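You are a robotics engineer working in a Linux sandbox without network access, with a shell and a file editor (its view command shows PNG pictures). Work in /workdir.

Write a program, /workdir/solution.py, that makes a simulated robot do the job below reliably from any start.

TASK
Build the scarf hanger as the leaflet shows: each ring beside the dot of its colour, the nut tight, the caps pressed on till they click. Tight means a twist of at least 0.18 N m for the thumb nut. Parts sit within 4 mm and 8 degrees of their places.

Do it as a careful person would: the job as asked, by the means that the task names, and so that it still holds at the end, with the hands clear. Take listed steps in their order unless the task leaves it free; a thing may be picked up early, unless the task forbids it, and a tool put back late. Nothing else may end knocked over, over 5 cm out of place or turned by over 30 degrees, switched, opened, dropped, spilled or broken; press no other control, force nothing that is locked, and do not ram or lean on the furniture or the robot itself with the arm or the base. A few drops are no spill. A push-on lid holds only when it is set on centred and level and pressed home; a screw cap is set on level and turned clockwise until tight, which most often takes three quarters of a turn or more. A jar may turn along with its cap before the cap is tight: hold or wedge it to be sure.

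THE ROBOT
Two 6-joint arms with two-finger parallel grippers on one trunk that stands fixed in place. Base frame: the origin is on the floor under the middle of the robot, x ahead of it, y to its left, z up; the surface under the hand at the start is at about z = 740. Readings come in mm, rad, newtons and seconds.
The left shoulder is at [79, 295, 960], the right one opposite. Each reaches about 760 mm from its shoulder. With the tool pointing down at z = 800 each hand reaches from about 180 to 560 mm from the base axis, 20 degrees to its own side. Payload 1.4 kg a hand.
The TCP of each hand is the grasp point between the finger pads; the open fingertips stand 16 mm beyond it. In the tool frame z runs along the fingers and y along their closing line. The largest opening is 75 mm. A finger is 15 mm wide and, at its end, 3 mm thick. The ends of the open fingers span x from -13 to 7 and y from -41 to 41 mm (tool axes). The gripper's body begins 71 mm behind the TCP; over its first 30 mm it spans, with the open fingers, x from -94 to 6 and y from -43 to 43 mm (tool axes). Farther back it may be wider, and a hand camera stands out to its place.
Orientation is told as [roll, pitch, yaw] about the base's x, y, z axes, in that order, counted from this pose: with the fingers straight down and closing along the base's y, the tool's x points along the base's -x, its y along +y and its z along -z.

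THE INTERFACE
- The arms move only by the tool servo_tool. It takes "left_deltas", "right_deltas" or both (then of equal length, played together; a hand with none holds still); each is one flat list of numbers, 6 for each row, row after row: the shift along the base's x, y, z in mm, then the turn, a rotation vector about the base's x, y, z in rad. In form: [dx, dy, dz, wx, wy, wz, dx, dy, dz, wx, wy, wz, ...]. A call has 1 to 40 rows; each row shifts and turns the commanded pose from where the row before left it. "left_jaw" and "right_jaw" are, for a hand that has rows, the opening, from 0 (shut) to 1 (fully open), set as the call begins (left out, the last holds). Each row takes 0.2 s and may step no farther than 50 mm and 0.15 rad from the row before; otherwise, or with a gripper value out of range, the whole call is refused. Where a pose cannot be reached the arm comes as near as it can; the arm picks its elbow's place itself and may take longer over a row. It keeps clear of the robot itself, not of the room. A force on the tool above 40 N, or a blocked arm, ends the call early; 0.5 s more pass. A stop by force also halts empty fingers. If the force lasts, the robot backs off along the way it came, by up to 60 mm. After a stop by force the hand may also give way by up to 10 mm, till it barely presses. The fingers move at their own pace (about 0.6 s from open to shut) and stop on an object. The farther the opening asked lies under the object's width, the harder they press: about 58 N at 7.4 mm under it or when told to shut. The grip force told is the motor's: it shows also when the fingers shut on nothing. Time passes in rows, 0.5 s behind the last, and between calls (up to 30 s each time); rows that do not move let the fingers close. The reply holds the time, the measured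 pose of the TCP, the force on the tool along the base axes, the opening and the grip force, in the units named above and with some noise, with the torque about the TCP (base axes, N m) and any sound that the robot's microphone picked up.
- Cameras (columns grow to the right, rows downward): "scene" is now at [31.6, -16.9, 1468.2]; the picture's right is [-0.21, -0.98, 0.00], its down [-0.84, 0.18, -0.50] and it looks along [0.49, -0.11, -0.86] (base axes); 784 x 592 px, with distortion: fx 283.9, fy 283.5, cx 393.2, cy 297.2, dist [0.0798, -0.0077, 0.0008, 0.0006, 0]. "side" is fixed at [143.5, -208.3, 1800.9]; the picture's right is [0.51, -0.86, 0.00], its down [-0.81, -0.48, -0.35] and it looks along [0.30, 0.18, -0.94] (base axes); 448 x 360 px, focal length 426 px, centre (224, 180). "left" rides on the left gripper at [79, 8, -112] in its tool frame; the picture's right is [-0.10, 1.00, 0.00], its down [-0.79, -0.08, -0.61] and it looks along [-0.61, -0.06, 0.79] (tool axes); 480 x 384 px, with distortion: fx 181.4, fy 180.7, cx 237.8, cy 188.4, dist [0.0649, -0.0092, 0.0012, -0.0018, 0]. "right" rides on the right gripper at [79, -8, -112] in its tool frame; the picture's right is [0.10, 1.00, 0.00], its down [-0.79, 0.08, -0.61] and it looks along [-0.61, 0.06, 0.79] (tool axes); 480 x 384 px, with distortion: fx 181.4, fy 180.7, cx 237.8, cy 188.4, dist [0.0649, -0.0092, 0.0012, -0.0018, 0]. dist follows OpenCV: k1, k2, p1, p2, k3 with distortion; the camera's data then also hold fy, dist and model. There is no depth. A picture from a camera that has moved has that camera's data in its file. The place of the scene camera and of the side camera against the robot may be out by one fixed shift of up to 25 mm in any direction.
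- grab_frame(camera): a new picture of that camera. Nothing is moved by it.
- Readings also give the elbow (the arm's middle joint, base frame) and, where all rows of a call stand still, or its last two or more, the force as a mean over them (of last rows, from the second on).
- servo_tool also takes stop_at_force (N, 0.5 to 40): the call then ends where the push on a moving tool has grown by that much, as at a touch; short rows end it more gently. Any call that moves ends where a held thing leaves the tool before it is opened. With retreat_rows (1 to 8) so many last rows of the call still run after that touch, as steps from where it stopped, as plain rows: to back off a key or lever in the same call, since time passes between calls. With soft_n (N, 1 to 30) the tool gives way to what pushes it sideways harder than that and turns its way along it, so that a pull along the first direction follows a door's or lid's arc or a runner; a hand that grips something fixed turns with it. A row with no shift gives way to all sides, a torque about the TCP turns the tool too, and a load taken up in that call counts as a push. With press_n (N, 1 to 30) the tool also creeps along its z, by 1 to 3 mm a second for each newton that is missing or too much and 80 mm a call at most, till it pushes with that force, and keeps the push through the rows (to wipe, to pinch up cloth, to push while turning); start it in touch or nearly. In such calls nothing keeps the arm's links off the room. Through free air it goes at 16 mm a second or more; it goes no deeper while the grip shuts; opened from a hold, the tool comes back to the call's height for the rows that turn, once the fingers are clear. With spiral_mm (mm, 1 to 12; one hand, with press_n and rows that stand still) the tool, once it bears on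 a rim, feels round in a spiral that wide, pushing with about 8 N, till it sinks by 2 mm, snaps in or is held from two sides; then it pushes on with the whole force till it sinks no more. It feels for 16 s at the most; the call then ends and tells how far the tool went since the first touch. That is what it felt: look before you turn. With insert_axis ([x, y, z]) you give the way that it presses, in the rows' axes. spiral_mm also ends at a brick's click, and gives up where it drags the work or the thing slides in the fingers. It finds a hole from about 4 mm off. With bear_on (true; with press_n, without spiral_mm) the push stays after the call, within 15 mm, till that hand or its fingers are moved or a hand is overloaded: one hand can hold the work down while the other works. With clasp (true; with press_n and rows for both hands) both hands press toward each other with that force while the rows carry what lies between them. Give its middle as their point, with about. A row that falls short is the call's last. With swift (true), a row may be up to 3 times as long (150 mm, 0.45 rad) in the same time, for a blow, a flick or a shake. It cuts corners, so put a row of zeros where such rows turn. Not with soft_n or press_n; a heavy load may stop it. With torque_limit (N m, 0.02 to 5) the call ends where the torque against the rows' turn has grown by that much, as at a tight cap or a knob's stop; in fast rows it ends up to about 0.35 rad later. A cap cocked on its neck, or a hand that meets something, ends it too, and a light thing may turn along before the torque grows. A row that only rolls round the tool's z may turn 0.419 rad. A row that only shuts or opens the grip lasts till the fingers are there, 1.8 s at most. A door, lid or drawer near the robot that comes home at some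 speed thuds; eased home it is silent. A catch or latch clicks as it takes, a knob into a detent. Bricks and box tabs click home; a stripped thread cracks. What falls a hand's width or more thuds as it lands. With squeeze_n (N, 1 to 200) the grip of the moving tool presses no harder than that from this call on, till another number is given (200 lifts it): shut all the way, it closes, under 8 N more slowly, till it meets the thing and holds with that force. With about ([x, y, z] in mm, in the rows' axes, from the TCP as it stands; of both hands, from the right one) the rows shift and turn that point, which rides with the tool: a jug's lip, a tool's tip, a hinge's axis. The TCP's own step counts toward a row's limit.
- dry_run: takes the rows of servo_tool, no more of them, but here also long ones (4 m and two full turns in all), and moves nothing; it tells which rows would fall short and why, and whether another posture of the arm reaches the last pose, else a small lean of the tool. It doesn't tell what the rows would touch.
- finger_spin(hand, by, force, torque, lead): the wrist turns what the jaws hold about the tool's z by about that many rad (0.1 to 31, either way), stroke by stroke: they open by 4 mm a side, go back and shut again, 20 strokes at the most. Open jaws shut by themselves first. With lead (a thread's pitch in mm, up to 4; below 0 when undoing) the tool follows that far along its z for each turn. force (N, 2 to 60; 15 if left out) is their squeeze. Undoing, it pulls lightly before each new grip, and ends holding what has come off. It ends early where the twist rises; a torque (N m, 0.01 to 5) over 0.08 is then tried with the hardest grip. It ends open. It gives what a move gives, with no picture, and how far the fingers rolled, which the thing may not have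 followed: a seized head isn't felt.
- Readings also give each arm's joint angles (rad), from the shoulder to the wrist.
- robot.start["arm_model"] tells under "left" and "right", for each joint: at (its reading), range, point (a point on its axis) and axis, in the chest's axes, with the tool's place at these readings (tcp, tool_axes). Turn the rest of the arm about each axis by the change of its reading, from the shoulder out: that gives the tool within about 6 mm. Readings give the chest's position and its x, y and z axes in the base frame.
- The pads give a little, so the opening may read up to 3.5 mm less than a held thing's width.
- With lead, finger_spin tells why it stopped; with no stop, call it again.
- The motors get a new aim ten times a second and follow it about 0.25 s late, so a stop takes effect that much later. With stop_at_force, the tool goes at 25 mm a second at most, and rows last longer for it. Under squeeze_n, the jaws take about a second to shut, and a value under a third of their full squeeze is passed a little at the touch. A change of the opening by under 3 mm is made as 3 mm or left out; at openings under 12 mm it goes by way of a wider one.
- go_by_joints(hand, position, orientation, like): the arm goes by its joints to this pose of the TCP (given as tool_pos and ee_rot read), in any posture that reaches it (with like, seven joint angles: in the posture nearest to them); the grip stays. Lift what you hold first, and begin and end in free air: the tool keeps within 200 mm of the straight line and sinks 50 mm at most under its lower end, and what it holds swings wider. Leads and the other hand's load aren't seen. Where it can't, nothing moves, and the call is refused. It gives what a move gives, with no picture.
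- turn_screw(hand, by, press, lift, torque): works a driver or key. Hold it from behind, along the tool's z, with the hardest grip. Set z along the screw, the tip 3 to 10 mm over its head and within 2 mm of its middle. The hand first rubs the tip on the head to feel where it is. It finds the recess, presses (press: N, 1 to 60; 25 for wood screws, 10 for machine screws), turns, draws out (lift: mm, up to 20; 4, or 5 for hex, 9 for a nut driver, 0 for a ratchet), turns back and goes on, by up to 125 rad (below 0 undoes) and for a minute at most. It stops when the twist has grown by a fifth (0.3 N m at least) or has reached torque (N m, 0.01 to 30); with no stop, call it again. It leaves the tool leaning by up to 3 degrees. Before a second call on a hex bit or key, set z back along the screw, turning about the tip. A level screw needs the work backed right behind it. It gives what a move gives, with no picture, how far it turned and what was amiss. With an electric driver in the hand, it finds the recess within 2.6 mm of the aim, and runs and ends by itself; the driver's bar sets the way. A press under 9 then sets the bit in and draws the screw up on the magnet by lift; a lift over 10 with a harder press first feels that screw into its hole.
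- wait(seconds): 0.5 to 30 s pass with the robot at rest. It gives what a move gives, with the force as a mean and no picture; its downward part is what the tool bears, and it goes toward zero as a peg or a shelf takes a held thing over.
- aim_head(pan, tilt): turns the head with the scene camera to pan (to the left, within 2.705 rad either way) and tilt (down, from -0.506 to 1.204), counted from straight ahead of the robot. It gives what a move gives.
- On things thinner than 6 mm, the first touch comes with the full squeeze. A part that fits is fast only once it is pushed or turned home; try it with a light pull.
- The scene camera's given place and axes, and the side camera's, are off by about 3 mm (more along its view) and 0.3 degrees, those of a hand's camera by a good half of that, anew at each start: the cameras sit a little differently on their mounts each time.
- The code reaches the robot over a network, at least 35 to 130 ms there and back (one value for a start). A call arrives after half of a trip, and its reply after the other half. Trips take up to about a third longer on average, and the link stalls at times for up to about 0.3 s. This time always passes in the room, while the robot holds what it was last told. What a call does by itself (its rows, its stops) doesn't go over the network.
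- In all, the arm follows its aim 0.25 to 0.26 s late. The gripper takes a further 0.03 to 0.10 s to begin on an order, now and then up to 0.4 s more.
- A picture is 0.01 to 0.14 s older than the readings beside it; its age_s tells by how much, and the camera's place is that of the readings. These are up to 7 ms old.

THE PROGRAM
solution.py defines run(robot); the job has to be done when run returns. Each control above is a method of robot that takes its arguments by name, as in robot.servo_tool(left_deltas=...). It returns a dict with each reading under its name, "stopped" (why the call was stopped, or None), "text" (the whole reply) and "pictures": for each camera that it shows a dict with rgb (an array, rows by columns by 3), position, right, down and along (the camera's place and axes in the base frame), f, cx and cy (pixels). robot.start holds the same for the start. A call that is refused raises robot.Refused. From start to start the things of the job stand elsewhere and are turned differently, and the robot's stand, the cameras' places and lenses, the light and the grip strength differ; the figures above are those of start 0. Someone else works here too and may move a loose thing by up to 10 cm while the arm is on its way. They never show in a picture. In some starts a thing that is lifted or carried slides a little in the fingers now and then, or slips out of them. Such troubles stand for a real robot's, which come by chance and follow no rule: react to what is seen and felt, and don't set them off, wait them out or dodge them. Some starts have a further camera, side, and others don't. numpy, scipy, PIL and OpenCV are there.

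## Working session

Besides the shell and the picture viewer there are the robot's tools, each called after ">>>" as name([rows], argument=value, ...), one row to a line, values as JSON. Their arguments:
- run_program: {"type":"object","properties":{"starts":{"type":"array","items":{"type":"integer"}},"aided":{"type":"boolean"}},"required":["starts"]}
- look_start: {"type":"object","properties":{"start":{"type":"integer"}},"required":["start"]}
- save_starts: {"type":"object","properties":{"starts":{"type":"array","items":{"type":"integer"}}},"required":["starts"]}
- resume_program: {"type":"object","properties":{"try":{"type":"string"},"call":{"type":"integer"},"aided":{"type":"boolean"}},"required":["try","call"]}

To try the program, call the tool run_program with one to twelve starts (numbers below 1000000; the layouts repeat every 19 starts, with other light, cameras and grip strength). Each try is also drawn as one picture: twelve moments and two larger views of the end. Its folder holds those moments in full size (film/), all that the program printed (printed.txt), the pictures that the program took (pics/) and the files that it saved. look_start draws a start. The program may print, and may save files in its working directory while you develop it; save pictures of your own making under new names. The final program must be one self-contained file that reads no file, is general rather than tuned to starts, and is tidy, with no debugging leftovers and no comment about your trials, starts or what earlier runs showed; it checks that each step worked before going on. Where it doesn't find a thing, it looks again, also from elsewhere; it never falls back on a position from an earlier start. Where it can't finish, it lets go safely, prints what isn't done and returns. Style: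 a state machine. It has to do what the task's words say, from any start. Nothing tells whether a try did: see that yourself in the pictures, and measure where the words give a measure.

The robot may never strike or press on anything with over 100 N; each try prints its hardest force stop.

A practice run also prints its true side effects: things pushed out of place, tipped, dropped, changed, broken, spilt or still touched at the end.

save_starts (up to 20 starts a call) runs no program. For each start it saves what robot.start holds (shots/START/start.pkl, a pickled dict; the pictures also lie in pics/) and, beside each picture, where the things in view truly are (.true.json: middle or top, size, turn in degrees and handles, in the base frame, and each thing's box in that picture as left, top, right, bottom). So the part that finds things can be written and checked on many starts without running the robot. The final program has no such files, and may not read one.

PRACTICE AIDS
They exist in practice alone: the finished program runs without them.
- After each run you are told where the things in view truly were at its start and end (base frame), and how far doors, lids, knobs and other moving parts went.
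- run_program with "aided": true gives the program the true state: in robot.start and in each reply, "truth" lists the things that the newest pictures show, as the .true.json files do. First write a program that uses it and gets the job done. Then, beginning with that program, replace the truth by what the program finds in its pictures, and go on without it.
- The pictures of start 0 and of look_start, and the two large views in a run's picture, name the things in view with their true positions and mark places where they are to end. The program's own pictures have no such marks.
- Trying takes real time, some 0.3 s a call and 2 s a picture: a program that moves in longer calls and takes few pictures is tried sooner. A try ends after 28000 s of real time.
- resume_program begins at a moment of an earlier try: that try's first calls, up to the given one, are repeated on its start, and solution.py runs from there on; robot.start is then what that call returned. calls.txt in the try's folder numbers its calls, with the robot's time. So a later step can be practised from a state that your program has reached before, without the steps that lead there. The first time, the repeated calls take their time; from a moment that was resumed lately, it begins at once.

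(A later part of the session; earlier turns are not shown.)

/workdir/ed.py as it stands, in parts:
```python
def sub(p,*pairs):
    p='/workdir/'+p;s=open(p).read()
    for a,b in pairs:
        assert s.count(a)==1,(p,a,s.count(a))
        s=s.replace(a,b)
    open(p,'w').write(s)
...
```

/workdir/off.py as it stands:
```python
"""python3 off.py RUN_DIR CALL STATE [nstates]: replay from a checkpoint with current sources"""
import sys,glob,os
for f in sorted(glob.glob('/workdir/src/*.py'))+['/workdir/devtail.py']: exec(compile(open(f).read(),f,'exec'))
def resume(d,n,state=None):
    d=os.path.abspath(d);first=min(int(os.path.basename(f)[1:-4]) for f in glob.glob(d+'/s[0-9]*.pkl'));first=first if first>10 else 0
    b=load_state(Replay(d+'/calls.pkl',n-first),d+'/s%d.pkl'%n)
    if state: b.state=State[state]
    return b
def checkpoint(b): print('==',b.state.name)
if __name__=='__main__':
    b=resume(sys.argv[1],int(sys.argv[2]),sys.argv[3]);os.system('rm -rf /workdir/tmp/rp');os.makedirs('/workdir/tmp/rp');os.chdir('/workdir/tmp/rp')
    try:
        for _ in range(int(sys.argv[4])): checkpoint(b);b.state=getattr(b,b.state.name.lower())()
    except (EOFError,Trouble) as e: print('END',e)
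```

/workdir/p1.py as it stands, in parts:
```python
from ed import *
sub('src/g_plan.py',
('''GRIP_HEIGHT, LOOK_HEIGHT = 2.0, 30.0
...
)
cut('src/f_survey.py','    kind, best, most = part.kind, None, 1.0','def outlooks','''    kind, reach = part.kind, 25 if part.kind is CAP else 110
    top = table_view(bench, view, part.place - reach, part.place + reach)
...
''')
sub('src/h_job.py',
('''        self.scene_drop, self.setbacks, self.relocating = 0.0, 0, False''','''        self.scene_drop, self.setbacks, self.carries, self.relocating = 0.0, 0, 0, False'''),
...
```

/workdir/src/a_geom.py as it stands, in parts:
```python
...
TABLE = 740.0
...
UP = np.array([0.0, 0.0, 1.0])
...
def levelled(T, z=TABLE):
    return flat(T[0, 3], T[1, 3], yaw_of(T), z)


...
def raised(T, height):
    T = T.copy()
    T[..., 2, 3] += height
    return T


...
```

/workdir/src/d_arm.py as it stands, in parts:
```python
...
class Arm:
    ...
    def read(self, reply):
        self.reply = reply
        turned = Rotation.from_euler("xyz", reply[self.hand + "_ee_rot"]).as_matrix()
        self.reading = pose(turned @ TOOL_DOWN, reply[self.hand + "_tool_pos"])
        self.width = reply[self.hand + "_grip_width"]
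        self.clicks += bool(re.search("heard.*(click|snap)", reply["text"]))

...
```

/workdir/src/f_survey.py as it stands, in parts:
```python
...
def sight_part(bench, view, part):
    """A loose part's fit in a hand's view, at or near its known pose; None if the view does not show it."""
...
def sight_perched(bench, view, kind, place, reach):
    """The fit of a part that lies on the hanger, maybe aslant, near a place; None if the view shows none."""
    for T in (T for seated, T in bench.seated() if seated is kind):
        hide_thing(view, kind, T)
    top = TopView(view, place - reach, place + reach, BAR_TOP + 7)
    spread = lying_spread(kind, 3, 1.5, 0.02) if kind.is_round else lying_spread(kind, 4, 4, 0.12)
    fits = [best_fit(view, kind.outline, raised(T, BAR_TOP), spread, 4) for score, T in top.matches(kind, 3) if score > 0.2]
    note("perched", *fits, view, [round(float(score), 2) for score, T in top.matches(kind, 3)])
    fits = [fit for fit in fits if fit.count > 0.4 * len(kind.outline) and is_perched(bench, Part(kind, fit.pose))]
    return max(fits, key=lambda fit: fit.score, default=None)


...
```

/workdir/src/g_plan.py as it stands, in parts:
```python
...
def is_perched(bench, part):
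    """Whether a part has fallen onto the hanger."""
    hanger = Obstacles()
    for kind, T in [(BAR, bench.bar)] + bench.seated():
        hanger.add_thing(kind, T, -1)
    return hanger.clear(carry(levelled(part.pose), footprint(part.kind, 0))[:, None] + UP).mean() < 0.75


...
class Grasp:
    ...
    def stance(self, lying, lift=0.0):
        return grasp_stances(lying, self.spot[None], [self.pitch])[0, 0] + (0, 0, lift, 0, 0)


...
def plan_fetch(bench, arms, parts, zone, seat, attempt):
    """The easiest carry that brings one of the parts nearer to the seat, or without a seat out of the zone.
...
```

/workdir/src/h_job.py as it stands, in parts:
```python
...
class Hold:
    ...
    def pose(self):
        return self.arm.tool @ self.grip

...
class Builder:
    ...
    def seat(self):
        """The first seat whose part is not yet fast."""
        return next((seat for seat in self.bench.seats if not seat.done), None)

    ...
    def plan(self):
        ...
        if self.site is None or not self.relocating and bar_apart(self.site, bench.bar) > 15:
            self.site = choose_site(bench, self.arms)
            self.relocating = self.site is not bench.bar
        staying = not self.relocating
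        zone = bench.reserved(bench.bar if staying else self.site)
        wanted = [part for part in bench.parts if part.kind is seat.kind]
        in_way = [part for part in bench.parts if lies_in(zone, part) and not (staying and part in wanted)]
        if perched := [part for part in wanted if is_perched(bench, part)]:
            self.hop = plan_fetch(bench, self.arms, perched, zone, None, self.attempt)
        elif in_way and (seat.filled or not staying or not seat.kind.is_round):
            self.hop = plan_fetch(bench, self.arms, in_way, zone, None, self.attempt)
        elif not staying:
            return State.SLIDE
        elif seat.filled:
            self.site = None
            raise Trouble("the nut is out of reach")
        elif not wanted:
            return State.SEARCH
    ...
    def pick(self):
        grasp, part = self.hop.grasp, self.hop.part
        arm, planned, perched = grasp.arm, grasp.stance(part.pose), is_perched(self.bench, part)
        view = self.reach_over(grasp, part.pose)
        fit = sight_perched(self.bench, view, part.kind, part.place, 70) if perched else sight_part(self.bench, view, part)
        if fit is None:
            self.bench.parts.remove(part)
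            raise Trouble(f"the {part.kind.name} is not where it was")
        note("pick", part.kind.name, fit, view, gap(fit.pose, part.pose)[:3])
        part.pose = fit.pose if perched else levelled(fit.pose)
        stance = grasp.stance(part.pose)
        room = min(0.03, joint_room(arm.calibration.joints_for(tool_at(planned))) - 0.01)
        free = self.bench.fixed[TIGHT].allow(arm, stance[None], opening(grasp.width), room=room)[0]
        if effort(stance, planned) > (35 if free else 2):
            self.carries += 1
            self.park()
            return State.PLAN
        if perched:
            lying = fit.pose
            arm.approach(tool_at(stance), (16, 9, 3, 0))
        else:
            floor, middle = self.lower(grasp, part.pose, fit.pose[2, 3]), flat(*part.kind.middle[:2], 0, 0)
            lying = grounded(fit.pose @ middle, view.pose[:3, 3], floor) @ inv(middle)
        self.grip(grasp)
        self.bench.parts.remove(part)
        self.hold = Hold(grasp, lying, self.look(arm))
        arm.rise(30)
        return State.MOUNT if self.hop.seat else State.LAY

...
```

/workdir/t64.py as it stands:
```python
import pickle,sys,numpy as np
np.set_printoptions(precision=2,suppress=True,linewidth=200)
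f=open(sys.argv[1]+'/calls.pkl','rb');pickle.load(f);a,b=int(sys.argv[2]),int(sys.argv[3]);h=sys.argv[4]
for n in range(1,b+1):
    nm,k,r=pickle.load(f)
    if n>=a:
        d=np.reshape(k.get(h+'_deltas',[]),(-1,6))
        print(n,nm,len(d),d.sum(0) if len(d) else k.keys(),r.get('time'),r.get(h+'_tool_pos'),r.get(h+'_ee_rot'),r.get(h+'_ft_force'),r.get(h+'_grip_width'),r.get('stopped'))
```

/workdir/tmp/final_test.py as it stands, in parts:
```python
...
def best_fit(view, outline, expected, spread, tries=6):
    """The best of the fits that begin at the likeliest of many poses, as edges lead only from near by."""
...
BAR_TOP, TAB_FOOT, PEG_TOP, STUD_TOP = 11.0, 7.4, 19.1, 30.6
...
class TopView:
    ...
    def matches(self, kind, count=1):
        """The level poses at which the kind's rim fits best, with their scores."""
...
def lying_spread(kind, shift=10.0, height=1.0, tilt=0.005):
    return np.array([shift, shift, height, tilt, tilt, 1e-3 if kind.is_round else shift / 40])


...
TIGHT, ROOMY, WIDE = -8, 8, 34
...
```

```bash
cd /workdir && grep -l "slipped\|left the tool\|leaves" runs/0[23]*/printed.txt | head -20; grep -h "Trying" runs/0{28,29,30,31,32,33}_*/printed.txt | sed 's/pink\|orange\|green\|blue\|purple//; s/[0-9.]\+/N/g' | sort | uniq -c | sort -rn; cat src/c_things.py | sed -n 1,120p
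```

```text
runs/029_start41/printed.txt
runs/029_start54/printed.txt
runs/030_start60/printed.txt
runs/031_start78/printed.txt
runs/032_start95/printed.txt
runs/033_start122/printed.txt
     21 Trying to take a part: the  ring is not where it wasN
     21 Trying to choose the next step: no hand can bring the  ring to its placeN
     12 Trying to choose the next step: no hand can bring the cap to its placeN
     10 Trying to turn the nut tight: the fingers did not close on the nutN
      9 Trying to set the part down on the table: something lies under the  ringN
      9 Trying to put the part on its pin: the clamp disc has slid in the fingersN
      8 Trying to put the part on its pin: the bar is not where it wasN
      7 Trying to take a part: the hook is not where it wasN
      7 Trying to put the part on its pin: the hook has slid in the fingersN
      7 Trying to find the bar and the loose parts again: the bar is not in sightN
      6 Trying to learn where an arm truly is: the bar has not stayed in sight and in placeN
      6 Trying to find the bar and the loose parts again: the left hand has no free wayN
      5 Trying to put the part on its pin: the  ring has slid in the fingersN
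      5 Trying to choose the next step: no hand can bring the hook to its placeN
      4 Trying to set the part down on the table: the left hand has no free wayN
      4 Trying to see that the part sits in its seat: the hook does not sit in its seatN
      3 Trying to find the bar, the table and the leaflet: the bar is not in sightN
      2 Trying to take a part: the thumb nut is not where it wasN
      2 Trying to take a part: the clamp disc is not where it wasN
      2 Trying to take a part: the cap is not where it wasN
      2 Trying to take a part: a finger has landed on something beside the  ringN
      2 Trying to put the part on its pin: the thumb nut has slid in the fingersN
      2 Trying to put the part on its pin: the left hand has no free wayN
      2 Trying to put the part on its pin: the cap has slid in the fingersN
      1 Trying to slide the bar to where there is room: the bar is not where it wasN
      1 Trying to set the part down on the table: the right arm was stopped: stopped in row N (right hand): the held thing left the tool; the commanded pose is now the measured oneN
      1 Trying to set the part down on the table: the left arm was stopped: stopped in row N (left hand): the held thing left the tool; the commanded pose is now the measured oneN
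      1 Trying to put the part on its pin: the thumb nut has slipped out of the fingersN
      1 Trying to put the part on its pin: the thumb nut does not go on its pinN
      1 Trying to put the part on its pin: the left arm was stopped: stopped in row N (left hand): the held thing left the tool; the commanded pose is now the measured oneN
      1 Trying to put the part on its pin: the hook does not go on its pinN
      1 Trying to put the part on its pin: the cap does not go on its pinN
      1 Trying to press a cap home: the cap does not clickN
      1 Trying to learn where an arm truly is: the left hand has no free wayN
      1 Trying to find the bar, the table and the leaflet: the leaflet or the dots are not in sightN


# ---------------------------------------------------------------- the things

# The bar's frame: x along it, y toward the hook. A part's frame stands under its hole.
BAR_TOP, TAB_FOOT, PEG_TOP, STUD_TOP = 11.0, 7.4, 19.1, 30.6
PEG_XS, PEG_Y, STUD_Y = (-156.0, -78.0, 0.0, 78.0, 156.0), -25.05, 17.6
DOT_SHIFT, DOT_Y, DOT_RADIUS = 19.5, -24.35, 7.3
RING_MIDDLE, RING_OUT, RING_IN = np.array([0.0, -43.5]), 28.9, 23.6
BOW_MIDDLE, BOW_OUT, BOW_IN = np.array([0.0, 68.0]), 28.6, 20.8
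NECK_MIDDLE = np.array([11.8, 46.0])
DISC_TOP = 9.0
LEAFLET_WIDTH, LEAFLET_HEIGHT, LEAFLET_DEPTH, LEAFLET_LEAN = 420.0, 305.0, 115.0, 0.227
TABLE_SIZE = np.array([395.0, 934.0])

DARKER, LIGHTER = -np.ones(3) / 3, np.ones(3) / 3
# A hue is log(red / green) and log(blue / green), against the table.
COLOURS = {"pink": (0.36, 0.21), "orange": (0.43, -0.51), "green": (-0.42, -0.35), "blue": (-0.33, 0.47),
           "purple": (0.25, 0.58)}
WOOD, BROWN, BRASS = (0.12, -0.21), (0.35, -0.24), (0.19, -0.87)


def tint_of(hue, ground=(0, 0)):
    """The weights that are blind to a hue in light and shade alike, and fall with the ground's colour."""
    tint = np.linalg.pinv(np.exp([[hue[0], 0, hue[1]], [ground[0], 0, ground[1]]])) @ [0, -1]
    return tint / norm(tint)


def disc_points(centre, radius, count=16):
    return arc(centre, radius, count, mark(0))[:, :2]


def box_points(x0, x1, y0, y1):
    return np.array([[x0, y0], [x1, y0], [x1, y1], [x0, y1]], float)


class Kind:
    """What is known of a kind of thing: its rim, the marks on it, the convex pieces that it covers,
    and its colour as (hue, how much lighter than its surroundings)."""

    def __init__(self, name, height, rim, marks, pieces, hue=None, light=0.0, is_round=False):
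        self.name, self.height, self.rim, self.pieces = name, height, np.vstack(rim), pieces
        self.outline = np.vstack([self.rim] + marks)
        self.hue, self.light, self.is_round = hue, light, is_round
        self.middle = np.r_[(self.rim[:, :2].min(0) + self.rim[:, :2].max(0)) / 2, 0]


def hole(radius, z):
    return arc((0, 0), radius, 24, mark(z), hollow=True)


def make_ring(colour):
    rim = [arc(RING_MIDDLE, RING_OUT, 44, (0, 11, 3.5, 1.2), span=(120, 420)),
           arc(RING_MIDDLE, RING_IN, 36, (9, 11, 2.3, 2.3), span=(120, 420), hollow=True),
           line((9.2, -13), (9.2, 9), 8, mark(11)), line((8, 10.1), (-8, 10.1), 6, mark(11)),
           line((-9.2, 9), (-9.2, -13), 8, mark(11))]
    pieces = [disc_points(RING_MIDDLE, RING_OUT), box_points(-9, 9, -16, 10)]
    return Kind(colour + " ring", 11.0, rim, [hole(3.2, 11)], pieces, COLOURS[colour])


def make_hook():
    wall, tab = (0, 11, 2.8, 1.5), (TAB_FOOT, 11, 0, 0)
    rim = [arc(BOW_MIDDLE, BOW_OUT, 44, wall, DARKER, (-25, 185)),
           arc(BOW_MIDDLE, BOW_IN, 32, wall, DARKER, (-25, 185), hollow=True),
           line((8.9, 38.1), (19.9, 48.1), 6, wall, DARKER), line((14.7, 53.9), (3.7, 43.9), 6, wall, DARKER),
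           line((9, -9), (9, 27), 12, tab), line((-8, -10.2), (8, -10.2), 6, tab), line((-9, 27), (-9, -9), 12, tab)]
    pieces = [disc_points(BOW_MIDDLE, BOW_OUT), box_points(-9, 9, -10, 44)]
    return Kind("hook", 11.0, rim, [hole(3.2, 11)], pieces, light=-0.7)


def make_bar():
    top, wood = mark(BAR_TOP), (0.5, 0.3, -0.1)
    stretches = ((-190, -168), (-144, -90), (-66, -12), (12, 66), (90, 144), (168, 190))
    rim = [line((a, -37.5), (b, -37.5), (b - a) // 6, top, wood) for a, b in stretches]
    rim += [line((200, -29), (200, -14), 5, top, wood), line((-200, -14), (-200, -29), 5, top, wood),
            line((188, -2.4), (37, 34.6), 24, top, wood), line((-37, 34.6), (-188, -2.4), 24, top, wood),
            line((21, 37.5), (12, 37.5), 2, top, wood), line((-12, 37.5), (-21, 37.5), 2, top, wood)]
    marks = []
    for x, mouth, end in [(x, -37.5, -13.75) for x in PEG_XS] + [(0, 37.5, 5.0)]:
        s = np.sign(end - mouth)
        marks += [line((x - 9.7 * s, mouth + 2 * s), (x - 9.7 * s, end - 2 * s), 5, top, LIGHTER),
                  line((x - 7.7 * s, end), (x + 7.7 * s, end), 4, top, LIGHTER),
                  line((x + 9.7 * s, end - 2 * s), (x + 9.7 * s, mouth + 2 * s), 5, top, LIGHTER)]
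    body = np.array([[-200, -37.5], [200, -37.5], [200, -5.4], [25, 37.5], [-25, 37.5], [-200, -5.4]])
    return Kind("bar", BAR_TOP, rim, marks, [body], WOOD)


def make_leaflet_face():
    w, h = LEAFLET_WIDTH / 2, LEAFLET_HEIGHT
    return np.vstack([line((-w, 0), (w, 0), 30, mark(0), LIGHTER), line((w, 0), (w, h), 16, mark(0), LIGHTER),
                      line((w, h), (-w, h), 16, mark(0), LIGHTER), line((-w, h), (-w, 0), 16, mark(0), LIGHTER)])


BAR, HOOK = make_bar(), make_hook()
RINGS = {colour: make_ring(colour) for colour in COLOURS}
DISC = Kind("clamp disc", DISC_TOP, [arc((0, 0), 18.0, 40, (0, DISC_TOP, 1.7, 3.0))], [hole(3.1, DISC_TOP)],
            [disc_points((0, 0), 18)], BROWN, is_round=True)
NUT = Kind("thumb nut", 12.6, [arc((0, 0), 13.5, 40, (2.1, 12.6, 1.6, 0.1))],
           [arc((0, 0), 13.5, 40, mark(12.6)), hole(2.8, 12.6)], [disc_points((0, 0), 14)], BRASS, is_round=True)
CAP = Kind("cap", 13.5, [arc((0, 0), 8.6, 32, (10.0, 13.5, 0.4, 4.5))], [arc((0, 0), 8.4, 32, (0, 13.5, 0.6, 4.5))],
           [disc_points((0, 0), 8.6)], light=0.3, is_round=True)
LEAFLET_FACE = make_leaflet_face()
LEAFLET_UPRIGHT = pose(turn(0, np.pi / 2 - LEAFLET_LEAN), (0, 0, 0))


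def hide_thing(view, kind, T, margin=3):
    for piece in kind.pieces:
        view.hide(carry(T, np.vstack([np.c_[piece, np.full(len(piece), z)] for z in (0, kind.height)])), margin)


def dotted_bar(colours):
    """The bar's outline with its coloured dots."""
    dots = [arc((x + DOT_SHIFT, DOT_Y), DOT_RADIUS, 20, mark(BAR_TOP), tint_of(COLOURS[colour], WOOD))
            for x, colour in zip(PEG_XS, colours)]
    return np.vstack([BAR.outline, *dots])


# ---------------------------------------------------------------- finding things

def log_colours(rgb):
```

```bash
cd /workdir && for r in 029_start41 029_start54 030_start60 031_start78 032_start95 033_start122; do echo "### $r"; grep -n -B7 -A5 -m1 "slipped\|left the tool" runs/$r/printed.txt | cut -c1-170; done; sed -n 120,257p src/c_things.py
```

```text
### 029_start41
169-== 257 TIGHTEN 544s real 463
170-low [-1.47 -0.74] 3.72 1.15
171-stroke [457.53   9.82  23.23  -2.49  -0.  ] 0.01 0.00 [ 493.24 -176.63    5.41    1.57    0.7 ]
172-stroke [459.52   9.42  21.91  -2.5   -0.01] 0.06 0.00 [ 493.14 -176.63    5.71    1.57    0.7 ]
173-stroke [458.11  10.34  22.16  -2.49  -0.  ] 0.06 0.00 [ 493.17 -176.62    5.97    1.57    0.7 ]
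174-stroke [459.99  10.03  22.19  -2.49  -0.01] 0.02 0.00 [ 493.35 -176.52    6.34    1.58    0.7 ]
175-stroke [459.37  10.95  22.13  -2.49  -0.01] 0.03 0.00 [ 493.35 -176.52    6.54    1.58    0.7 ]
176:  TEXT 295 stopped in row 3 (left hand): the held thing left the tool; the commanded pose is now the measured one
177-  TEXT 296 stopped in row 12 (left hand): the torque grew by the amount asked; the commanded pose is now the measured one
178-stroke [461.28  11.68  22.32  -0.14   0.01] -0.06 0.12 [ 492.35 -176.63    6.32    1.57    0.7 ]
179-twist [457.5    8.78  21.83   1.16  -0.01] 0.08 [ 491.02 -176.74    6.24    1.57    0.7 ]
180-twist [458.04   9.77  21.47   1.09  -0.  ] 0.13 [ 490.29 -176.75    6.13    1.58    0.69]
181-twist [460.25   9.05  21.61   1.02   0.  ] 0.09 [ 489.49 -177.07    6.      1.57    0.7 ]
### 029_start54
205-HOP thumb nut left [ 0.    0.    0.94 28.  ] 0.00 [550.74 235.33] [449.04 -56.49] True 1.04
206-== 201 PICK 366s real 357
207-pick thumb nut n85/0.82 p[549.13 235.8  740.53] r[0.03 0.09 0.  ] sw-0.09 [-1.61  0.47  0.53]
208-low [-3.26  0.27] 2.15 -1.97
209-shut 1.85 25.00
210-grip n44/0.75 p[ 517.53 -301.78  738.19] r[  0.06  -0.04 -53.86] sw0.12 [ 2.08 -0.04  0.15] 25.00
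211-== 215 MOUNT 388s real 369
212:  TEXT 216 stopped in row 11 (left hand): the held thing left the tool; the commanded pose is now the measured one
213-Trying to put the part on its pin: the left arm was stopped: stopped in row 11 (left hand): the held thing left the tool; the commanded pose is now the measured one.
214-== 216 RECOVER 391s real 372
215-== 216 SURVEY 391s real 372
216-survey n231/0.86 p[430.85 -56.45 740.03] r[  0.37   0.22 -90.01] sw-0.07 ['th', 'pi', 'or', 'gr', 'bl', 'pu', 'ca', 'ca', 'ca', 'ca', 'ca']
217-== 218 PLAN 398s real 376
### 030_start60
376-== 606 SLIDE 1276s real 958
377-low [-2.93 -0.9 ] 2.53 -1.66
378-shut 1.78 54.10
379-slide [16.9   2.89  0.    0.    0.    1.24]
380-Trying to slide the bar to where there is room: the bar is not where it was.
381-== 624 RECOVER 1312s real 988
382-  TEXT 626 heard: thud
383:  TEXT 626 stopped in row 5 (right hand): the held thing left the tool; the commanded pose is now the measured one
384-== 626 SURVEY 1317s real 995
385-  TEXT 627 heard: thud
386-Trying to find the bar and the loose parts again: the bar is not in sight.
387-== 628 RECOVER 1325s real 1004
388-== 628 SURVEY 1325s real 1004
### 031_start78
172-== 228 PLAN 450s real 456
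173-HOP thumb nut left [ 0.    0.   -1.57 28.  ] 0.00 [425.45 311.74] [347.63  79.5 ] True 1.00
174-== 228 PICK 450s real 457
175-pick thumb nut n78/0.75 p[426.68 314.07 741.98] r[-0.08 -0.04  0.  ] sw0.04 [1.22 2.33 1.98]
176-low [-1.2  -0.19] 2.90 0.88
177-shut 3.86 26.20
178-grip n52/0.80 p[-311.55  426.74  740.92] r[-0.02 -0.   89.77] sw-0.01 [0.26 0.2  0.03] 26.20
179:  TEXT 242 stopped in row 5 (left hand): the held thing left the tool; the commanded pose is now the measured one
180-== 242 MOUNT 473s real 471
181-Trying to put the part on its pin: the thumb nut has slipped out of the fingers.
182-== 242 RECOVER 473s real 471
183-== 242 SURVEY 473s real 471
184-survey n197/0.72 p[365.59  79.54 739.24] r[-0.23  0.07 89.97] sw-0.07 ['th', 'pi', 'or', 'gr', 'bl', 'pu', 'ca', 'ca', 'ca', 'ca', 'ca']
### 032_start95
160-HOP thumb nut left [ 0.    0.   -0.31 28.  ] 40.00 [655.33 223.44] [353.8   44.29] False 3.52
161-== 203 PICK 396s real 334
162-pick thumb nut n70/0.67 p[657.68 224.1  733.92] r[0.06 0.11 0.  ] sw-0.07 [ 2.36  0.66 -6.08]
163-low [-0.62 -0.87] 1.65 -4.14
164-shut -2.96 26.20
165-grip n39/0.61 p[550.78 418.61 735.87] r[-0.01 -0.06 18.35] sw-0.39 [0.08 0.23 0.02] 26.20
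166-== 217 LAY 427s real 349
167:  TEXT 218 stopped in row 15 (left hand): the held thing left the tool; the commanded pose is now the measured one
168-EXC 
169-Trying to set the part down on the table: the left arm was stopped: stopped in row 15 (left hand): the held thing left the tool; the commanded pose is now the measure
170-== 218 RECOVER 431s real 352
171-== 218 SURVEY 431s real 352
172-survey n187/0.69 p[417.61 -94.1  739.84] r[  0.25   0.19 -89.89] sw-0.10 ['th', 'pi', 'or', 'gr', 'bl', 'pu', 'ca', 'ca', 'ca', 'ca', 'ca']
### 033_start122
427-HOP orange ring right [ 22.43 -30.55   2.09   6.  ] 32.00 [ 616.47 -364.52] [ 365.08 -135.05] False 3.25
428-== 500 PICK 926s real 780
429-pick orange ring n93/0.75 p[ 617.53 -369.54  734.35] r[   0.47   -0.44 -174.26] sw0.06 [ 1.06 -5.02 -5.65]
430-low [-0.41 -1.45] 4.77 -3.85
431-shut 2.14 5.00
432-grip n41/0.63 p[619.62 279.82 736.14] r[   0.05    0.2  -124.44] sw0.18 [-0.37 -0.75 -0.02] 5.00
433-== 517 LAY 952s real 796
434:  TEXT 518 stopped in row 14 (right hand): the held thing left the tool; the commanded pose is now the measured one
435-EXC 
436-Trying to set the part down on the table: the right arm was stopped: stopped in row 14 (right hand): the held thing left the tool; the commanded pose is now the measu
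437-== 518 RECOVER 956s real 799
438-== 518 SURVEY 956s real 799
439-survey n175/0.73 p[422.93  -4.86 739.74] r[-0.25  0.02 84.2 ] sw-0.05 ['or', 'gr', 'bl', 'pu', 'ca', 'ca', 'ca', 'ca', 'ca']
def log_colours(rgb):
    """Hue as log(red / green) and log(blue / green), and log lightness."""
    r, g, b = np.moveaxis(np.log(np.maximum(rgb, 0) + 0.03), -1, 0)
    return np.stack([r - g, b - g], -1), np.log(np.maximum(rgb.mean(-1), 0) + 0.03)


def hue_likeness(hues, wanted):
    ratio = (hues[..., 0] + 1j * hues[..., 1]) / complex(*wanted)
    return np.clip(np.abs(ratio) / 0.7, 0, 1) * np.exp(-(np.angle(ratio) / 0.4) ** 2)


class TopView:
    """A part of the table, as a view shows it, redrawn from straight above."""
    STEP = 2.0

    def __init__(self, view, low, high, height=8.0):
        self.low = np.array(low, float)
        x, y = (np.arange(a, b, self.STEP) for a, b in zip(low, high))
        self.places = np.stack(np.meshgrid(x, y, [TABLE + height], indexing="ij"), -1)[:, :, 0]
        pixels = view.project(self.places).astype(np.float32)
        self.valid = view.shows(pixels, border=1)
        smooth = cv2.GaussianBlur(view.rgb, (0, 0), 0.6)
        self.hues, self.light = log_colours(cv2.remap(smooth, pixels[..., 0], pixels[..., 1], cv2.INTER_LINEAR))
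        levels = np.clip(np.where(self.valid, self.light, 0) * 60 + 128, 0, 255).astype(np.uint8)
        self.contrast = self.light - (cv2.medianBlur(levels, 25) - 128.0) / 60

    def shows(self, place, radius=14):
        cells = np.round((disc_points(place, radius) - self.low) / self.STEP).astype(int)
        return bool((cells >= 0).all() and (cells < self.valid.shape).all() and self.valid[tuple(cells.T)].all())

    def likeness(self, kind):
        if kind.hue is None:
            grey = np.exp(-(norm(self.hues - (-0.04, 0.06), axis=-1) / 0.2) ** 4)
            like = np.clip(self.contrast / kind.light, 0, 1) * grey
        else:
            like = hue_likeness(self.hues, kind.hue)
        return np.where(self.valid, like, np.nan)

    def scores(self, kind, like, places, yaw):
        """How much of the kind's colour lies inside its rim, less how much lies outside, at each place."""
        rim = kind.rim[::3]
        probes = np.array([rim[:, :2] - 2.8 * rim[:, 2:4], rim[:, :2] + 6.0 * rim[:, 2:4]]) @ turn(2, yaw)[:2, :2].T
        cells = np.round((places[:, None, None] + probes - self.low) / self.STEP).astype(int) + 1
        like = np.pad(like, 1, constant_values=np.nan)
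        values = like[cells[..., 0].clip(0, like.shape[0] - 1), cells[..., 1].clip(0, like.shape[1] - 1)]
        shown = np.maximum(np.isfinite(values).sum(-1), [0.75 * len(rim), 1])
        return (np.nansum(values, -1) / shown) @ [1, -1]

    def score(self, kind, T):
        near = T[:2, 3] + np.r_[disc_points((0, 0), 2, 6), [(0, 0)]]
        return self.scores(kind, self.likeness(kind), near, yaw_of(T)).max()

    def matches(self, kind, count=1):
        """The level poses at which the kind's rim fits best, with their scores."""
        like = self.likeness(kind)
        distance = cv2.distanceTransform((~(like > 0.3)).astype(np.uint8), cv2.DIST_L2, 3)
        seeds = distance < np.where(self.valid, 3, 8 if kind.is_round else 25) / self.STEP
        stride = 1 + int(np.sqrt(seeds.sum() / (6000 if kind.is_round else 1500)))
        seeds = self.low + np.argwhere(seeds[::stride, ::stride]) * stride * self.STEP
        yaws = np.zeros(1) if kind.is_round else np.radians(np.arange(0, 360, 5))
        scores = np.stack([self.scores(kind, like, seeds, yaw) for yaw in yaws], -1)
        found = []
        while len(found) < count and scores.size and scores.max() > 0:
            i, k = np.unravel_index(scores.argmax(), scores.shape)
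            found.append((scores[i, k], flat(*seeds[i], yaws[k])))
            scores[norm(seeds - seeds[i], axis=1) < (50 if kind is BAR else 15)] = 0
        return found


def seek_bar(view, outline, expected, spread):
    """Fits the bar where it may lie too far from the expected pose for its edges to lead there."""
    like = hue_likeness(log_colours(cv2.GaussianBlur(view.rgb, (0, 0), 1.0))[0], BAR.hue)
    dots = np.vstack([arc((x + DOT_SHIFT, DOT_Y), DOT_RADIUS, 4, mark(BAR_TOP), hollow=True) for x in PEG_XS])
    rim, chance = np.vstack([BAR.rim[::2], dots]), np.random.default_rng(0)
    steps = chance.normal(size=(4000, 6))
    for width in (14, 11, 8, 6, 5, 4, 3):
        poses, sides = nudged(expected, steps * spread), []
        for side in (-width, np.where(np.arange(len(rim)) < len(rim) - len(dots), width, 4)[:, None]):
            pixels = view.project(carry(poses, np.c_[rim[:, :2] + side * rim[:, 2:4], rim[:, 5]]))
            shown = view.shows(pixels)
            u, v = np.moveaxis(np.round(pixels).astype(int) * shown[..., None], -1, 0)
            sides.append((like[v, u] * shown).sum(1) / (shown.sum(1) + 3))
        best = steps[np.argsort(sides[1] - sides[0] + 0.002 * (steps ** 2).sum(1))[:60]]
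        steps = np.r_[best, chance.multivariate_normal(best.mean(0), 1.6 * np.cov(best.T), 1500)]
    begin = nudged(expected, best[:10].mean(0) * spread)
    fits = [Fit(view, outline, expected, 2 * spread, (5, 4, 3, 2.5, 1.5, 1.5), begin @ flat(x, 0, 0, 0))
            for x in (0, -8, 8, -16, 16)]
    return max(fits, key=lambda fit: fit.count)


def lying_spread(kind, shift=10.0, height=1.0, tilt=0.005):
    return np.array([shift, shift, height, tilt, tilt, 1e-3 if kind.is_round else shift / 40])


def find_leaflet(view, low, high):
    """The pose of the middle of the leaflet's foot, with y pointing behind it."""
    light = log_colours(cv2.GaussianBlur(view.rgb, (0, 0), 1.0))[1]
    rim = LEAFLET_FACE[::2]
    probes = [carry(LEAFLET_UPRIGHT, np.c_[rim[:, :2] + k * rim[:, 2:4], np.zeros(len(rim))]) for k in (-6, 7)]
    x, y, yaw = np.meshgrid(np.arange(low[0], high[0], 8), np.arange(low[1], high[1], 8),
                            np.radians(np.arange(-116, -63, 2)))
    poses = flat(x.ravel(), y.ravel(), yaw.ravel())
    scores = []
    for some in np.array_split(poses, 20):
        inside, outside = (np.round(view.project(carry(some, p))).astype(int) for p in probes)
        inside, outside = (light[p[..., 1].clip(0, light.shape[0] - 1), p[..., 0].clip(0, light.shape[1] - 1)]
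                           for p in (inside, outside))
        scores.append((np.clip(inside - outside, -0.25, 0.25) + np.clip(inside, -0.5, 0.3)).mean(1))
    best = poses[np.concatenate(scores).argmax()]
    fit = Fit(view, LEAFLET_FACE, best @ LEAFLET_UPRIGHT, [20, 20, 2, 0.02, 0.02, 0.1])
    return levelled(fit.pose @ inv(LEAFLET_UPRIGHT)) if fit.share > 0.4 else None


def find_table(view, bar):
    """The corners of the table's top: the rectangle of its size round the bar that has most of its colour."""
    top = TopView(view, bar[:2, 3] - (380, 750), bar[:2, 3] + (200, 750), height=0)
    x, y = top.places[:, 0, 0], top.places[0, :, 1]
    colours = np.dstack([top.hues / 0.1, top.light / 0.6])

    def foreign(strips):
        return np.minimum(norm(np.median(strips, 0), axis=-1) ** 2, 1)

    beside_bar = np.abs(np.abs(y - bar[1, 3]) - 280) < 80
    front = x[np.argmax(np.cumsum(foreign(colours[x < bar[0, 3]].swapaxes(0, 1)[beside_bar]) - 0.7))]
    across = foreign(colours[(x > front + 15) & (x < front + 200)])
    right = y[np.argmin(np.convolve(across, np.ones(int(TABLE_SIZE[1] / top.STEP)), "valid"))]
    return np.array([front, right]), (front, right) + TABLE_SIZE


def read_dots(view, bar):
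    """The colour of the dot beside each peg."""
    hues = []
    for x in PEG_XS:
        patch = np.c_[disc_points((x + DOT_SHIFT, DOT_Y), 2.5), np.full(16, BAR_TOP)]
        hues.append(np.median(log_colours(view.colours(view.project(carry(bar, patch))))[0], 0))
    likeness = np.array([hue_likeness(np.array(hues), hue) for hue in COLOURS.values()]).T
    pegs, colours = linear_sum_assignment(likeness, maximize=True)
    return [list(COLOURS)[k] for k in colours] if np.sum(likeness[pegs, colours] > 0.15) >= 4 else None
```

```bash
cd /workdir && cat src/a_geom.py | sed -n 1,209p; cat ed.py xa.py build.py
```

```text
"""Builds the five-ring scarf hanger in the leaflet's order: hook, clamp disc, thumb nut, rings, caps.

Things are found by their colours and placed by fitting their outlines to the edges in a picture. Each
arm first learns its true pose from views of the bar. A part that one hand cannot bring to its seat is
handed on by way of the table. The state machine is the class Builder at the end of this file.

Lengths are in mm, angles in rad, poses are 4 x 4 matrices.
"""
import contextlib
import copy
import enum
import functools
import itertools
import re

import cv2
import numpy as np
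from scipy.ndimage import map_coordinates
from scipy.optimize import least_squares, linear_sum_assignment
from scipy.sparse.csgraph import dijkstra
from scipy.spatial.transform import Rotation

TABLE = 740.0
HANDS = ("left", "right")
UP = np.array([0.0, 0.0, 1.0])
TOOL_DOWN = np.diag([-1.0, 1.0, -1.0])


class Trouble(Exception):
    """A step went wrong in a way that another attempt may mend."""


# ---------------------------------------------------------------- geometry

def turn(axis, angle):
    """Rotation matrices about axis 0, 1 or 2."""
    angle = np.asarray(angle, float)
    i, j = (axis + 1) % 3, (axis + 2) % 3
    R = np.zeros(angle.shape + (3, 3))
    R[..., axis, axis] = 1
    R[..., i, i] = R[..., j, j] = np.cos(angle)
    R[..., j, i] = np.sin(angle)
    R[..., i, j] = -np.sin(angle)
    return R


def pose(R, p):
    p = np.asarray(p, float)
    T = np.zeros(np.broadcast_shapes(R.shape[:-2], p.shape[:-1]) + (4, 4))
    T[..., :3, :3], T[..., :3, 3], T[..., 3, 3] = R, p, 1
    return T


def flat(x, y, yaw=0.0, z=TABLE):
    """The pose of a thing that lies level."""
    return pose(turn(2, yaw), np.stack(np.broadcast_arrays(x, y, z), -1))


def yaw_of(T):
    return np.arctan2(T[..., 1, 0], T[..., 0, 0])


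def levelled(T, z=TABLE):
    return flat(T[0, 3], T[1, 3], yaw_of(T), z)


def grounded(T, eye, z=TABLE):
    """The level pose at height z that looks from eye most like T."""
    sight = T[:3, 3] - eye
    return flat(*(eye + sight * (z - eye[2]) / sight[2])[:2], yaw_of(T), z)


def raised(T, height):
    T = T.copy()
    T[..., 2, 3] += height
    return T


def carry(T, points):
    """Points of T's frame in the outer frame."""
    return np.asarray(points, float) @ np.swapaxes(T[..., :3, :3], -1, -2) + T[..., None, :3, 3]


def nudged(T, step):
    """T shifted by step[:3] and turned about its own origin by step[3:], in the outer frame's axes."""
    step = np.asarray(step, float)
    return pose(Rotation.from_rotvec(step[..., 3:6]).as_matrix() @ T[..., :3, :3], T[..., :3, 3] + step[..., :3])


def gap(A, B):
    """The step that nudges B onto A."""
    spin = Rotation.from_matrix(A[..., :3, :3] @ np.swapaxes(B[..., :3, :3], -1, -2)).as_rotvec()
    return np.concatenate([A[..., :3, 3] - B[..., :3, 3], spin], -1)


def wrapped(angle):
    return (angle + np.pi) % (2 * np.pi) - np.pi


def sweep(first, last):
    """The angles after the first, up to the last, in steps that one row can turn."""
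    return np.linspace(first, last, int(abs(last - first) / 0.12) + 2)[1:]


inv = np.linalg.inv
norm = np.linalg.norm


# ---------------------------------------------------------------- kinematics

ARM_BASE = {"left": np.array([60.0, 300.0, 960.0]), "right": np.array([60.0, -300.0, 960.0])}
LINKS = np.array([[20, 0, 0], [0, 0, 264], [245, 0, 60], [0, 0, -74], [0, 0, 0], [-44, 0, -166.3]])
JOINT_AXES = (2, 1, 1, 1, 0, 2)
STRAIGHT_ELBOW = -np.arctan2(LINKS[2, 0], LINKS[2, 2])
LEAST_BEND = 0.35  # A straighter arm lies far from where it is read.
JOINT_LOW = np.array([-2.0, -1.0, -1.5, -3.0, -1.4, -1.95])
JOINT_HIGH = np.array([2.0, 1.9, 1.38, -0.12, 1.4, 1.95])


def forward(hand, joints):
    """The tool's pose and the ends of the links, for any array of joint angles."""
    R, p, ends = np.eye(3), ARM_BASE[hand], []
    for i, axis in enumerate(JOINT_AXES):
        R = R @ turn(axis, joints[..., i])
        p = p + R @ LINKS[i]
        ends.append(p)
    return pose(R @ TOOL_DOWN, p), np.stack(ends, -2)


def inverse(hand, T, least_bend=0.0):
    """Joint angles for any array of tool poses; beyond its reach the elbow keeps the least bend."""
    wrist = T[..., :3, 3] + T[..., :3, :3] @ LINKS[5] - ARM_BASE[hand]
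    swing = np.arctan2(wrist[..., 1], wrist[..., 0])
    M = turn(2, -swing) @ T[..., :3, :3] @ TOOL_DOWN
    pitch = np.arctan2(M[..., 0, 2], M[..., 2, 2])
    out = np.hypot(wrist[..., 0], wrist[..., 1]) - LINKS[0, 0] - LINKS[3, 2] * np.sin(pitch)
    up = wrist[..., 2] - LINKS[3, 2] * np.cos(pitch)
    upper, fore = norm(LINKS[1]), norm(LINKS[2])
    span = np.minimum(np.hypot(out, up), np.sqrt(upper**2 + fore**2 + 2 * upper * fore * np.cos(least_bend)))
    shoulder = np.arctan2(out, up) - np.arccos(np.clip((upper**2 + span**2 - fore**2) / (2 * upper * span), -1, 1))
    elbow = np.arccos(np.clip((span**2 - upper**2 - fore**2) / (2 * upper * fore), -1, 1))
    elbow = elbow + STRAIGHT_ELBOW
    return np.stack([swing, shoulder, elbow, pitch - shoulder - elbow,
                     np.arcsin(np.clip(-M[..., 1, 2], -1, 1)), np.arctan2(M[..., 1, 0], M[..., 1, 1])], -1)


def joint_room(joints):
    """How far the joints are from their nearest limit, or the arm from the end of its reach."""
    reach = 0.8 * ((joints[..., 2] - STRAIGHT_ELBOW) ** 2 - LEAST_BEND ** 2) - 0.03
    return np.minimum(np.minimum(joints - JOINT_LOW, JOINT_HIGH - joints).min(-1), reach)


def body_room(hand, points):
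    """How far each set of a hand's points keeps from the robot's deck and from the foot of its arm."""
    deck = np.max([points[..., 0] - 178, np.abs(points[..., 1]) - 498, points[..., 2] - 883], 0)
    return np.minimum(deck, norm(points[..., :2] - ARM_BASE[hand][:2], axis=-1) - 78).min(-1)


# A stance is (x, y, height, yaw, pitch): where the fingertips are, how high above the table they end,
# and how the hand is turned about the vertical and leans about its closing line, which stays level.
TIP = np.array([0.5, 0.0, 13.0])


def tool_at(stance):
    x, y, height, yaw, pitch = np.moveaxis(np.asarray(stance, float), -1, 0)
    R = turn(2, yaw) @ turn(1, -pitch) @ TOOL_DOWN
    z = TABLE + height + 3.0 * np.cos(pitch) + 4.5 * np.abs(np.sin(pitch))
    return pose(R, np.stack([x, y, z], -1) - R @ TIP)


def stance_of(tool):
    yaw = np.arctan2(-tool[0, 1], tool[1, 1])
    lean = turn(2, -yaw) @ tool[:3, 2]
    stance = np.r_[carry(tool, [TIP])[0, :2], 0, yaw, np.arctan2(lean[0], -lean[2])]
    stance[2] = tool[2, 3] - tool_at(stance)[2, 3]
    return stance


def at_height(stance, height):
    stance = np.array(stance, float)
    stance[..., 2] = height
    return stance


# The hand's shape in the tool's frame; a finger's y counts from its pad.
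FINGER = np.array([[-3, 0, 15.5], [4, 0, 15.5], [-3, 3, 15.5], [4, 3, 15.5], [-10, 0, 7], [6, 0, 7], [-10, 4.5, 7],
                   [6, 4.5, 7], [-24, 7, -9], [6, 7, -9], [-42, 18, -30], [8, 18, -30], [-60, 0, -50],
                   [9, 27, -56], [-90, 27, -66]])
BODY = np.array([(x, y * half, z) for z, half, xs in ((-70, 45, (-95, -44, 9)), (-100, 38, (-92, -44, 4)),
                                                      (-130, 34, (-78, -44, -10)), (-160, 36, (-80, -44, -8)))
                 for x in xs for y in (-1, 0, 1)])
CAMERA_BOX = np.array([(x, y, z) for x, z in ((60, -110), (97, -97), (112, -117), (80, -145)) for y in (-26, 0, 26)])
PALM = np.vstack([BODY, CAMERA_BOX])
FINGER_EDGE = np.array([[-25.6, 37.72, -8.92], [-19.6, 37.41, -1.92], [-13.6, 37.3, 5.08], [-8.6, 37.37, 11.08],
                        [-3.6, 37.81, 17.08], [4.46, 38.8, 18.12], [5.4, 40.91, 14.26], [5.4, 41.97, 8.07],
                        [5.4, 43.07, 1.89], [5.4, 44.15, -4.3]])
FINGER_EDGE_NORMALS = np.array([[0, -1, 0]] * 5 + [[0.8, 0, 0.6]] + [[0, 0.9, 0.4]] * 4)
MIRROR = np.array([1, -1, 1])
WIDE_OPEN = 75.0


# The far end of the forearm, the wrist, and its motor that sticks out, from the middle of the wrist.
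WRIST = np.array([(92, y, z) for y, z in ((-30, 0), (30, 0), (-20, -24), (20, -24), (0, 30))]
                 + [(x, y, z) for x, z in ((45, -30), (0, 0), (30, 74)) for y in (-40, 0, 40)])


def fingers(width):
    finger = FINGER + (0, width / 2, 0)
    return np.array([finger, finger * MIRROR])
def sub(p,*pairs):
    p='/workdir/'+p;s=open(p).read()
    for a,b in pairs:
        assert s.count(a)==1,(p,a,s.count(a))
        s=s.replace(a,b)
    open(p,'w').write(s)
def cut(p,a,b,new):
    p='/workdir/'+p;s=open(p).read();assert s.count(a)==1,(a,s.count(a));i=s.index(a);j=s.index(b,i+1) if b else len(s)
    open(p,'w').write(s[:i]+new+s[j:])
def run(robot):
    try: Builder(Recorder(robot)).run()
    except Exception: traceback.print_exc(file=__import__('sys').stdout)
    print('-'*2000)
import sys,glob
s=''.join(open(f).read() for f in sorted(glob.glob('/workdir/src/*.py')))
s+=open('/workdir/devtail.py').read()
for f in sys.argv[1:]: s+=open(f).read()
open('/workdir/solution.py','w').write(s);compile(s,'solution.py','exec')
```

```bash
cd /workdir && cp -r src bak/src_036 && cat > p_ed.py <<'E'
from ed import *
sub('src/f_survey.py',
('''    spread = lying_spread(kind, 3, 1.5, 0.02) if kind.is_round else lying_spread(kind, 4, 4, 0.12)
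    fits = [best_fit(view, kind.outline, raised(T, BAR_TOP), spread, 4) for score, T in top.matches(kind, 3) if score > 0.2]
''','''    fits = [best_fit(view, kind.outline, raised(T, BAR_TOP), lying_spread(kind, 4, 2.5, 0.12), 4)
            for score, T in top.matches(kind, 3) if score > 0.2]
'''))
sub('src/g_plan.py',
('''+ UP).mean() < 0.75
''','''+ UP).mean() < 0.8


def over_bar(T):
    """The pose at which to take a perched part, so that the fingertips stay clear of the bar."""
    return levelled(T, max(T[2, 3], TABLE + BAR_TOP + 1))
'''))
sub('src/h_job.py',
('''            self.hop = plan_fetch(bench, self.arms, perched, zone, None, self.attempt)
''','''            perched[0].pose = over_bar(perched[0].pose)
            self.hop = plan_fetch(bench, self.arms, perched[:1], zone, None, self.attempt)
'''),
('''        grasp, part = self.hop.grasp, self.hop.part
        arm, planned, perched = grasp.arm, grasp.stance(part.pose), is_perched(self.bench, part)
''','''        bench, grasp, part = self.bench, self.hop.grasp, self.hop.part
        arm, planned, perched = grasp.arm, grasp.stance(part.pose), is_perched(bench, part)
'''),
('''sight_perched(self.bench, view, part.kind, part.place, 70) if perched else sight_part(self.bench, view, part)
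        if fit is None:
            self.bench.parts.remove(part)''','''sight_perched(bench, view, part.kind, part.place, 70) if perched else sight_part(bench, view, part)
        if fit is None:
            bench.parts.remove(part)'''),
('part.pose = fit.pose if perched else levelled(fit.pose)','part.pose = over_bar(fit.pose) if perched else levelled(fit.pose)'),
('free = self.bench.fixed[TIGHT]','free = bench.fixed[TIGHT]'),
('''        self.bench.parts.remove(part)
        self.hold = Hold''','''        bench.parts.remove(part)
        self.hold = Hold'''))
E
python3 p_ed.py; cat > t70.py <<'E'
from off import *
for s,n in ((84,178),(86,138),(85,None),(83,None),(92,485)):
    d='runs/036_start%d'%s
    if n is None:
        L=open(d+'/printed.txt').read().split('\n');i=[k for k,l in enumerate(L) if 'no hand can' in l][0]
        n=int([l for l in L[:i] if l.startswith('==')][-1].split()[1])
    b=resume(d,n,'PLAN');os.chdir('/workdir/tmp')
    print('###',s,n,[(p.kind.name,p.pose[:3,3],is_perched(b.bench,p)) for p in b.bench.parts if p.kind is b.seat.kind])
    try: print(b.plan())
    except Trouble as e: print(e)
    os.chdir('/workdir')
E
time python3 t70.py; sed -n 172,200p runs/036_start85/printed.txt | cut -c1-200;  sed -n 310,320p runs/036_start92/printed.txt | cut -c1-250
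```

```text
### 84 178 [('clamp disc', array([437.95,  21.8 , 748.15]), np.True_)]
HOP clamp disc left [ 0.   0.   4.5 36. ] 0.00 [437.95  21.8 ] [363.03  60.7 ] False 1.11
State.PICK
### 86 138 [('clamp disc', array([329.59, 118.2 , 740.  ]), np.True_)]
HOP clamp disc left [ 0.   0.   4.5 36. ] 0.00 [329.59 118.2 ] [362.4  121.09] False 1.01
State.PICK
### 85 286 [('clamp disc', array([328.71, -53.99, 740.  ]), np.True_)]
HOP clamp disc left [ 0.    0.    3.87 36.  ] 0.00 [328.71 -53.99] [464.69  23.96] False 1.41
State.PICK
### 83 546 [('green ring', array([412.3 ,  42.47, 740.  ]), np.True_)]
HOP green ring left [ 25.9  -43.5    1.57   6.  ] 0.00 [412.3   42.47] [463.28  86.12] False 1.13
State.PICK
### 92 485 [('orange ring', array([457.86, -43.17, 762.68]), np.True_)]
HOP orange ring left [-25.02 -36.8   -4.97   6.  ] 0.00 [457.86 -43.17] [472.72   8.37] False 1.11
State.PICK
DROPPED clamp disc [-65.31  -4.33   0.  ] [([418.0, 10.0, 755.0], 0)]
EXC 
Trying to put the part on its pin: dropped.
== 251 RECOVER 518s real 420
== 251 SURVEY 518s real 420
survey n183/0.67 p[411.6  -68.46 739.71] r[  0.21   0.01 -91.93] sw-0.06 ['th', 'pi', 'or', 'gr', 'bl', 'pu', 'ca', 'ca', 'ca', 'ca', 'ca']
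== 254 PLAN 528s real 426
== 254 SEARCH 528s real 426
perched n52/0.95 p[407.28  -0.5  751.24] r[-0.66  0.55 -0.  ] sw-0.02 n27/0.44 p[389.02   0.79 750.04] r[-0.22  0.16 -0.  ] sw-0.02 [0.5, 0.27, 0.2]
search [384.9  -37.31  60.15   0.04   0.02] 1
== 258 PLAN 548s real 436
HOP clamp disc left [ 0.    0.    4.08 36.  ] 0.00 [407.28  -0.5 ] [473.53  21.65] False 1.14
== 258 PICK 548s real 436
perched n46/0.72 p[407.98   0.4  751.84] r[0.21 0.14 0.  ] sw-0.11 [0.68, 0.19, 0.18]
pick clamp disc n46/0.72 p[407.98   0.4  751.84] r[0.21 0.14 0.  ] sw-0.11 [0.7 0.9 0.6]
shut 13.65 37.50
grip n41/0.77 p[-242.15  330.96  751.74] r[  0.3    0.15 125.97] sw-0.14 [-2.2   2.48 -0.1 ] 37.50
== 268 LAY 573s real 451
EXC 
Trying to set the part down on the table: something lies under the clamp disc.
== 271 RECOVER 580s real 457
== 272 LAY 582s real 459
EXC 
Trying to set the part down on the table: something lies under the clamp disc.
== 276 RECOVER 592s real 468
== 277 LAY 594s real 470
== 283 SURVEY 607s real 479
survey n144/0.77 p[ 307.12 -126.82  738.69] r[   0.11   -0.38 -110.5 ] sw0.03 ['cl', 'th', 'pi', 'or', 'gr', 'bl', 'pu', 'ca', 'ca', 'ca', 'ca', 'ca']
== 286 PLAN 617s real 489
== 485 PLAN 1111s real 808
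HOP orange ring left [-25.02 -36.8   -4.97   6.  ] 0.00 [457.86 -43.17] [472.72   8.37] False 1.11
== 485 PICK 1111s real 809
perched n34/0.30 p[436.88 -74.55 745.96] r[   1.48   -1.48 -133.2 ] sw0.08 n42/0.41 p[390.27 -14.96 749.97] r[ -5.31 -13.36  42.7 ] sw0.04 n34/0.31 p[445.46 -19.66 749.45] r[  7.03  -4.28 -51.  ] sw-0.02 [0.38, 0.35, 0.34]
EXC 
Trying to take a part: the orange ring is not where it was.
== 487 RECOVER 1121s real 814
== 487 SURVEY 1121s real 814
survey n178/0.73 p[419.55 -64.57 739.74] r[  0.18  -0.04 -91.06] sw-0.10 ['gr', 'bl', 'pu', 'ca', 'ca', 'ca', 'ca', 'ca']
== 489 PLAN 1130s real 819
== 489 SEARCH 1130s real 819
real	0m6.168s
user	0m4.897s
sys	0m1.012s
```

```bash
cd /workdir && ls runs/036_start85/pics | tail -32 | tr '\n' ' '; python3 t64.py 036_start85 258 284 left 2>&1 | cut -c1-200 | head -40; cat mont.py | head -20
```

```text
270_right.json 270_right.png 281_right.json 281_right.png 287_scene.json 287_scene.png 290_scene.json 290_scene.png 291_scene.json 291_scene.png 293_left.json 293_left.png 298_left.json 298_left.png 304_left.json 304_left.png 324_scene.json 324_scene.png 325_scene.json 325_scene.png 326_scene.json 326_scene.png 327_scene.json 327_scene.png 328_scene.json 328_scene.png 329_scene.json 329_scene.png 330_scene.json 330_scene.png 331_scene.json 331_scene.png Traceback (most recent call last):
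  File "/workdir/t64.py", line 3, in <module>
    f=open(sys.argv[1]+'/calls.pkl','rb');pickle.load(f);a,b=int(sys.argv[2]),int(sys.argv[3]);h=sys.argv[4]
FileNotFoundError: [Errno 2] No such file or directory: '036_start85/calls.pkl'
import cv2,sys,numpy as np
def mont(files,out,cols=3,scale=1.0,crop=None):
    ims=[]
    for f in files:
        im=cv2.imread(f) if isinstance(f,str) else f
        if crop: im=im[crop[1]:crop[3],crop[0]:crop[2]]
        im=cv2.resize(im,None,fx=scale,fy=scale,interpolation=cv2.INTER_CUBIC)
        if ims and im.shape!=ims[0].shape: im=cv2.resize(im,ims[0].shape[1::-1])
        if isinstance(f,str): cv2.putText(im,f.split('/')[-1][:-4],(3,14),0,0.5,(0,255,255),1)
        ims.append(im)
    while len(ims)%cols: ims.append(np.zeros_like(ims[0]))
    cv2.imwrite(out,np.vstack([np.hstack(ims[i:i+cols]) for i in range(0,len(ims),cols)]))
if __name__=='__main__':
    cols=int(sys.argv[1]);scale=float(sys.argv[2]);crop=None;f=sys.argv[3:]
    if ',' in f[0]: crop=[int(x) for x in f[0].split(',')];f=f[1:]
    mont(f,'tmp/a.png',cols,scale,crop)
```

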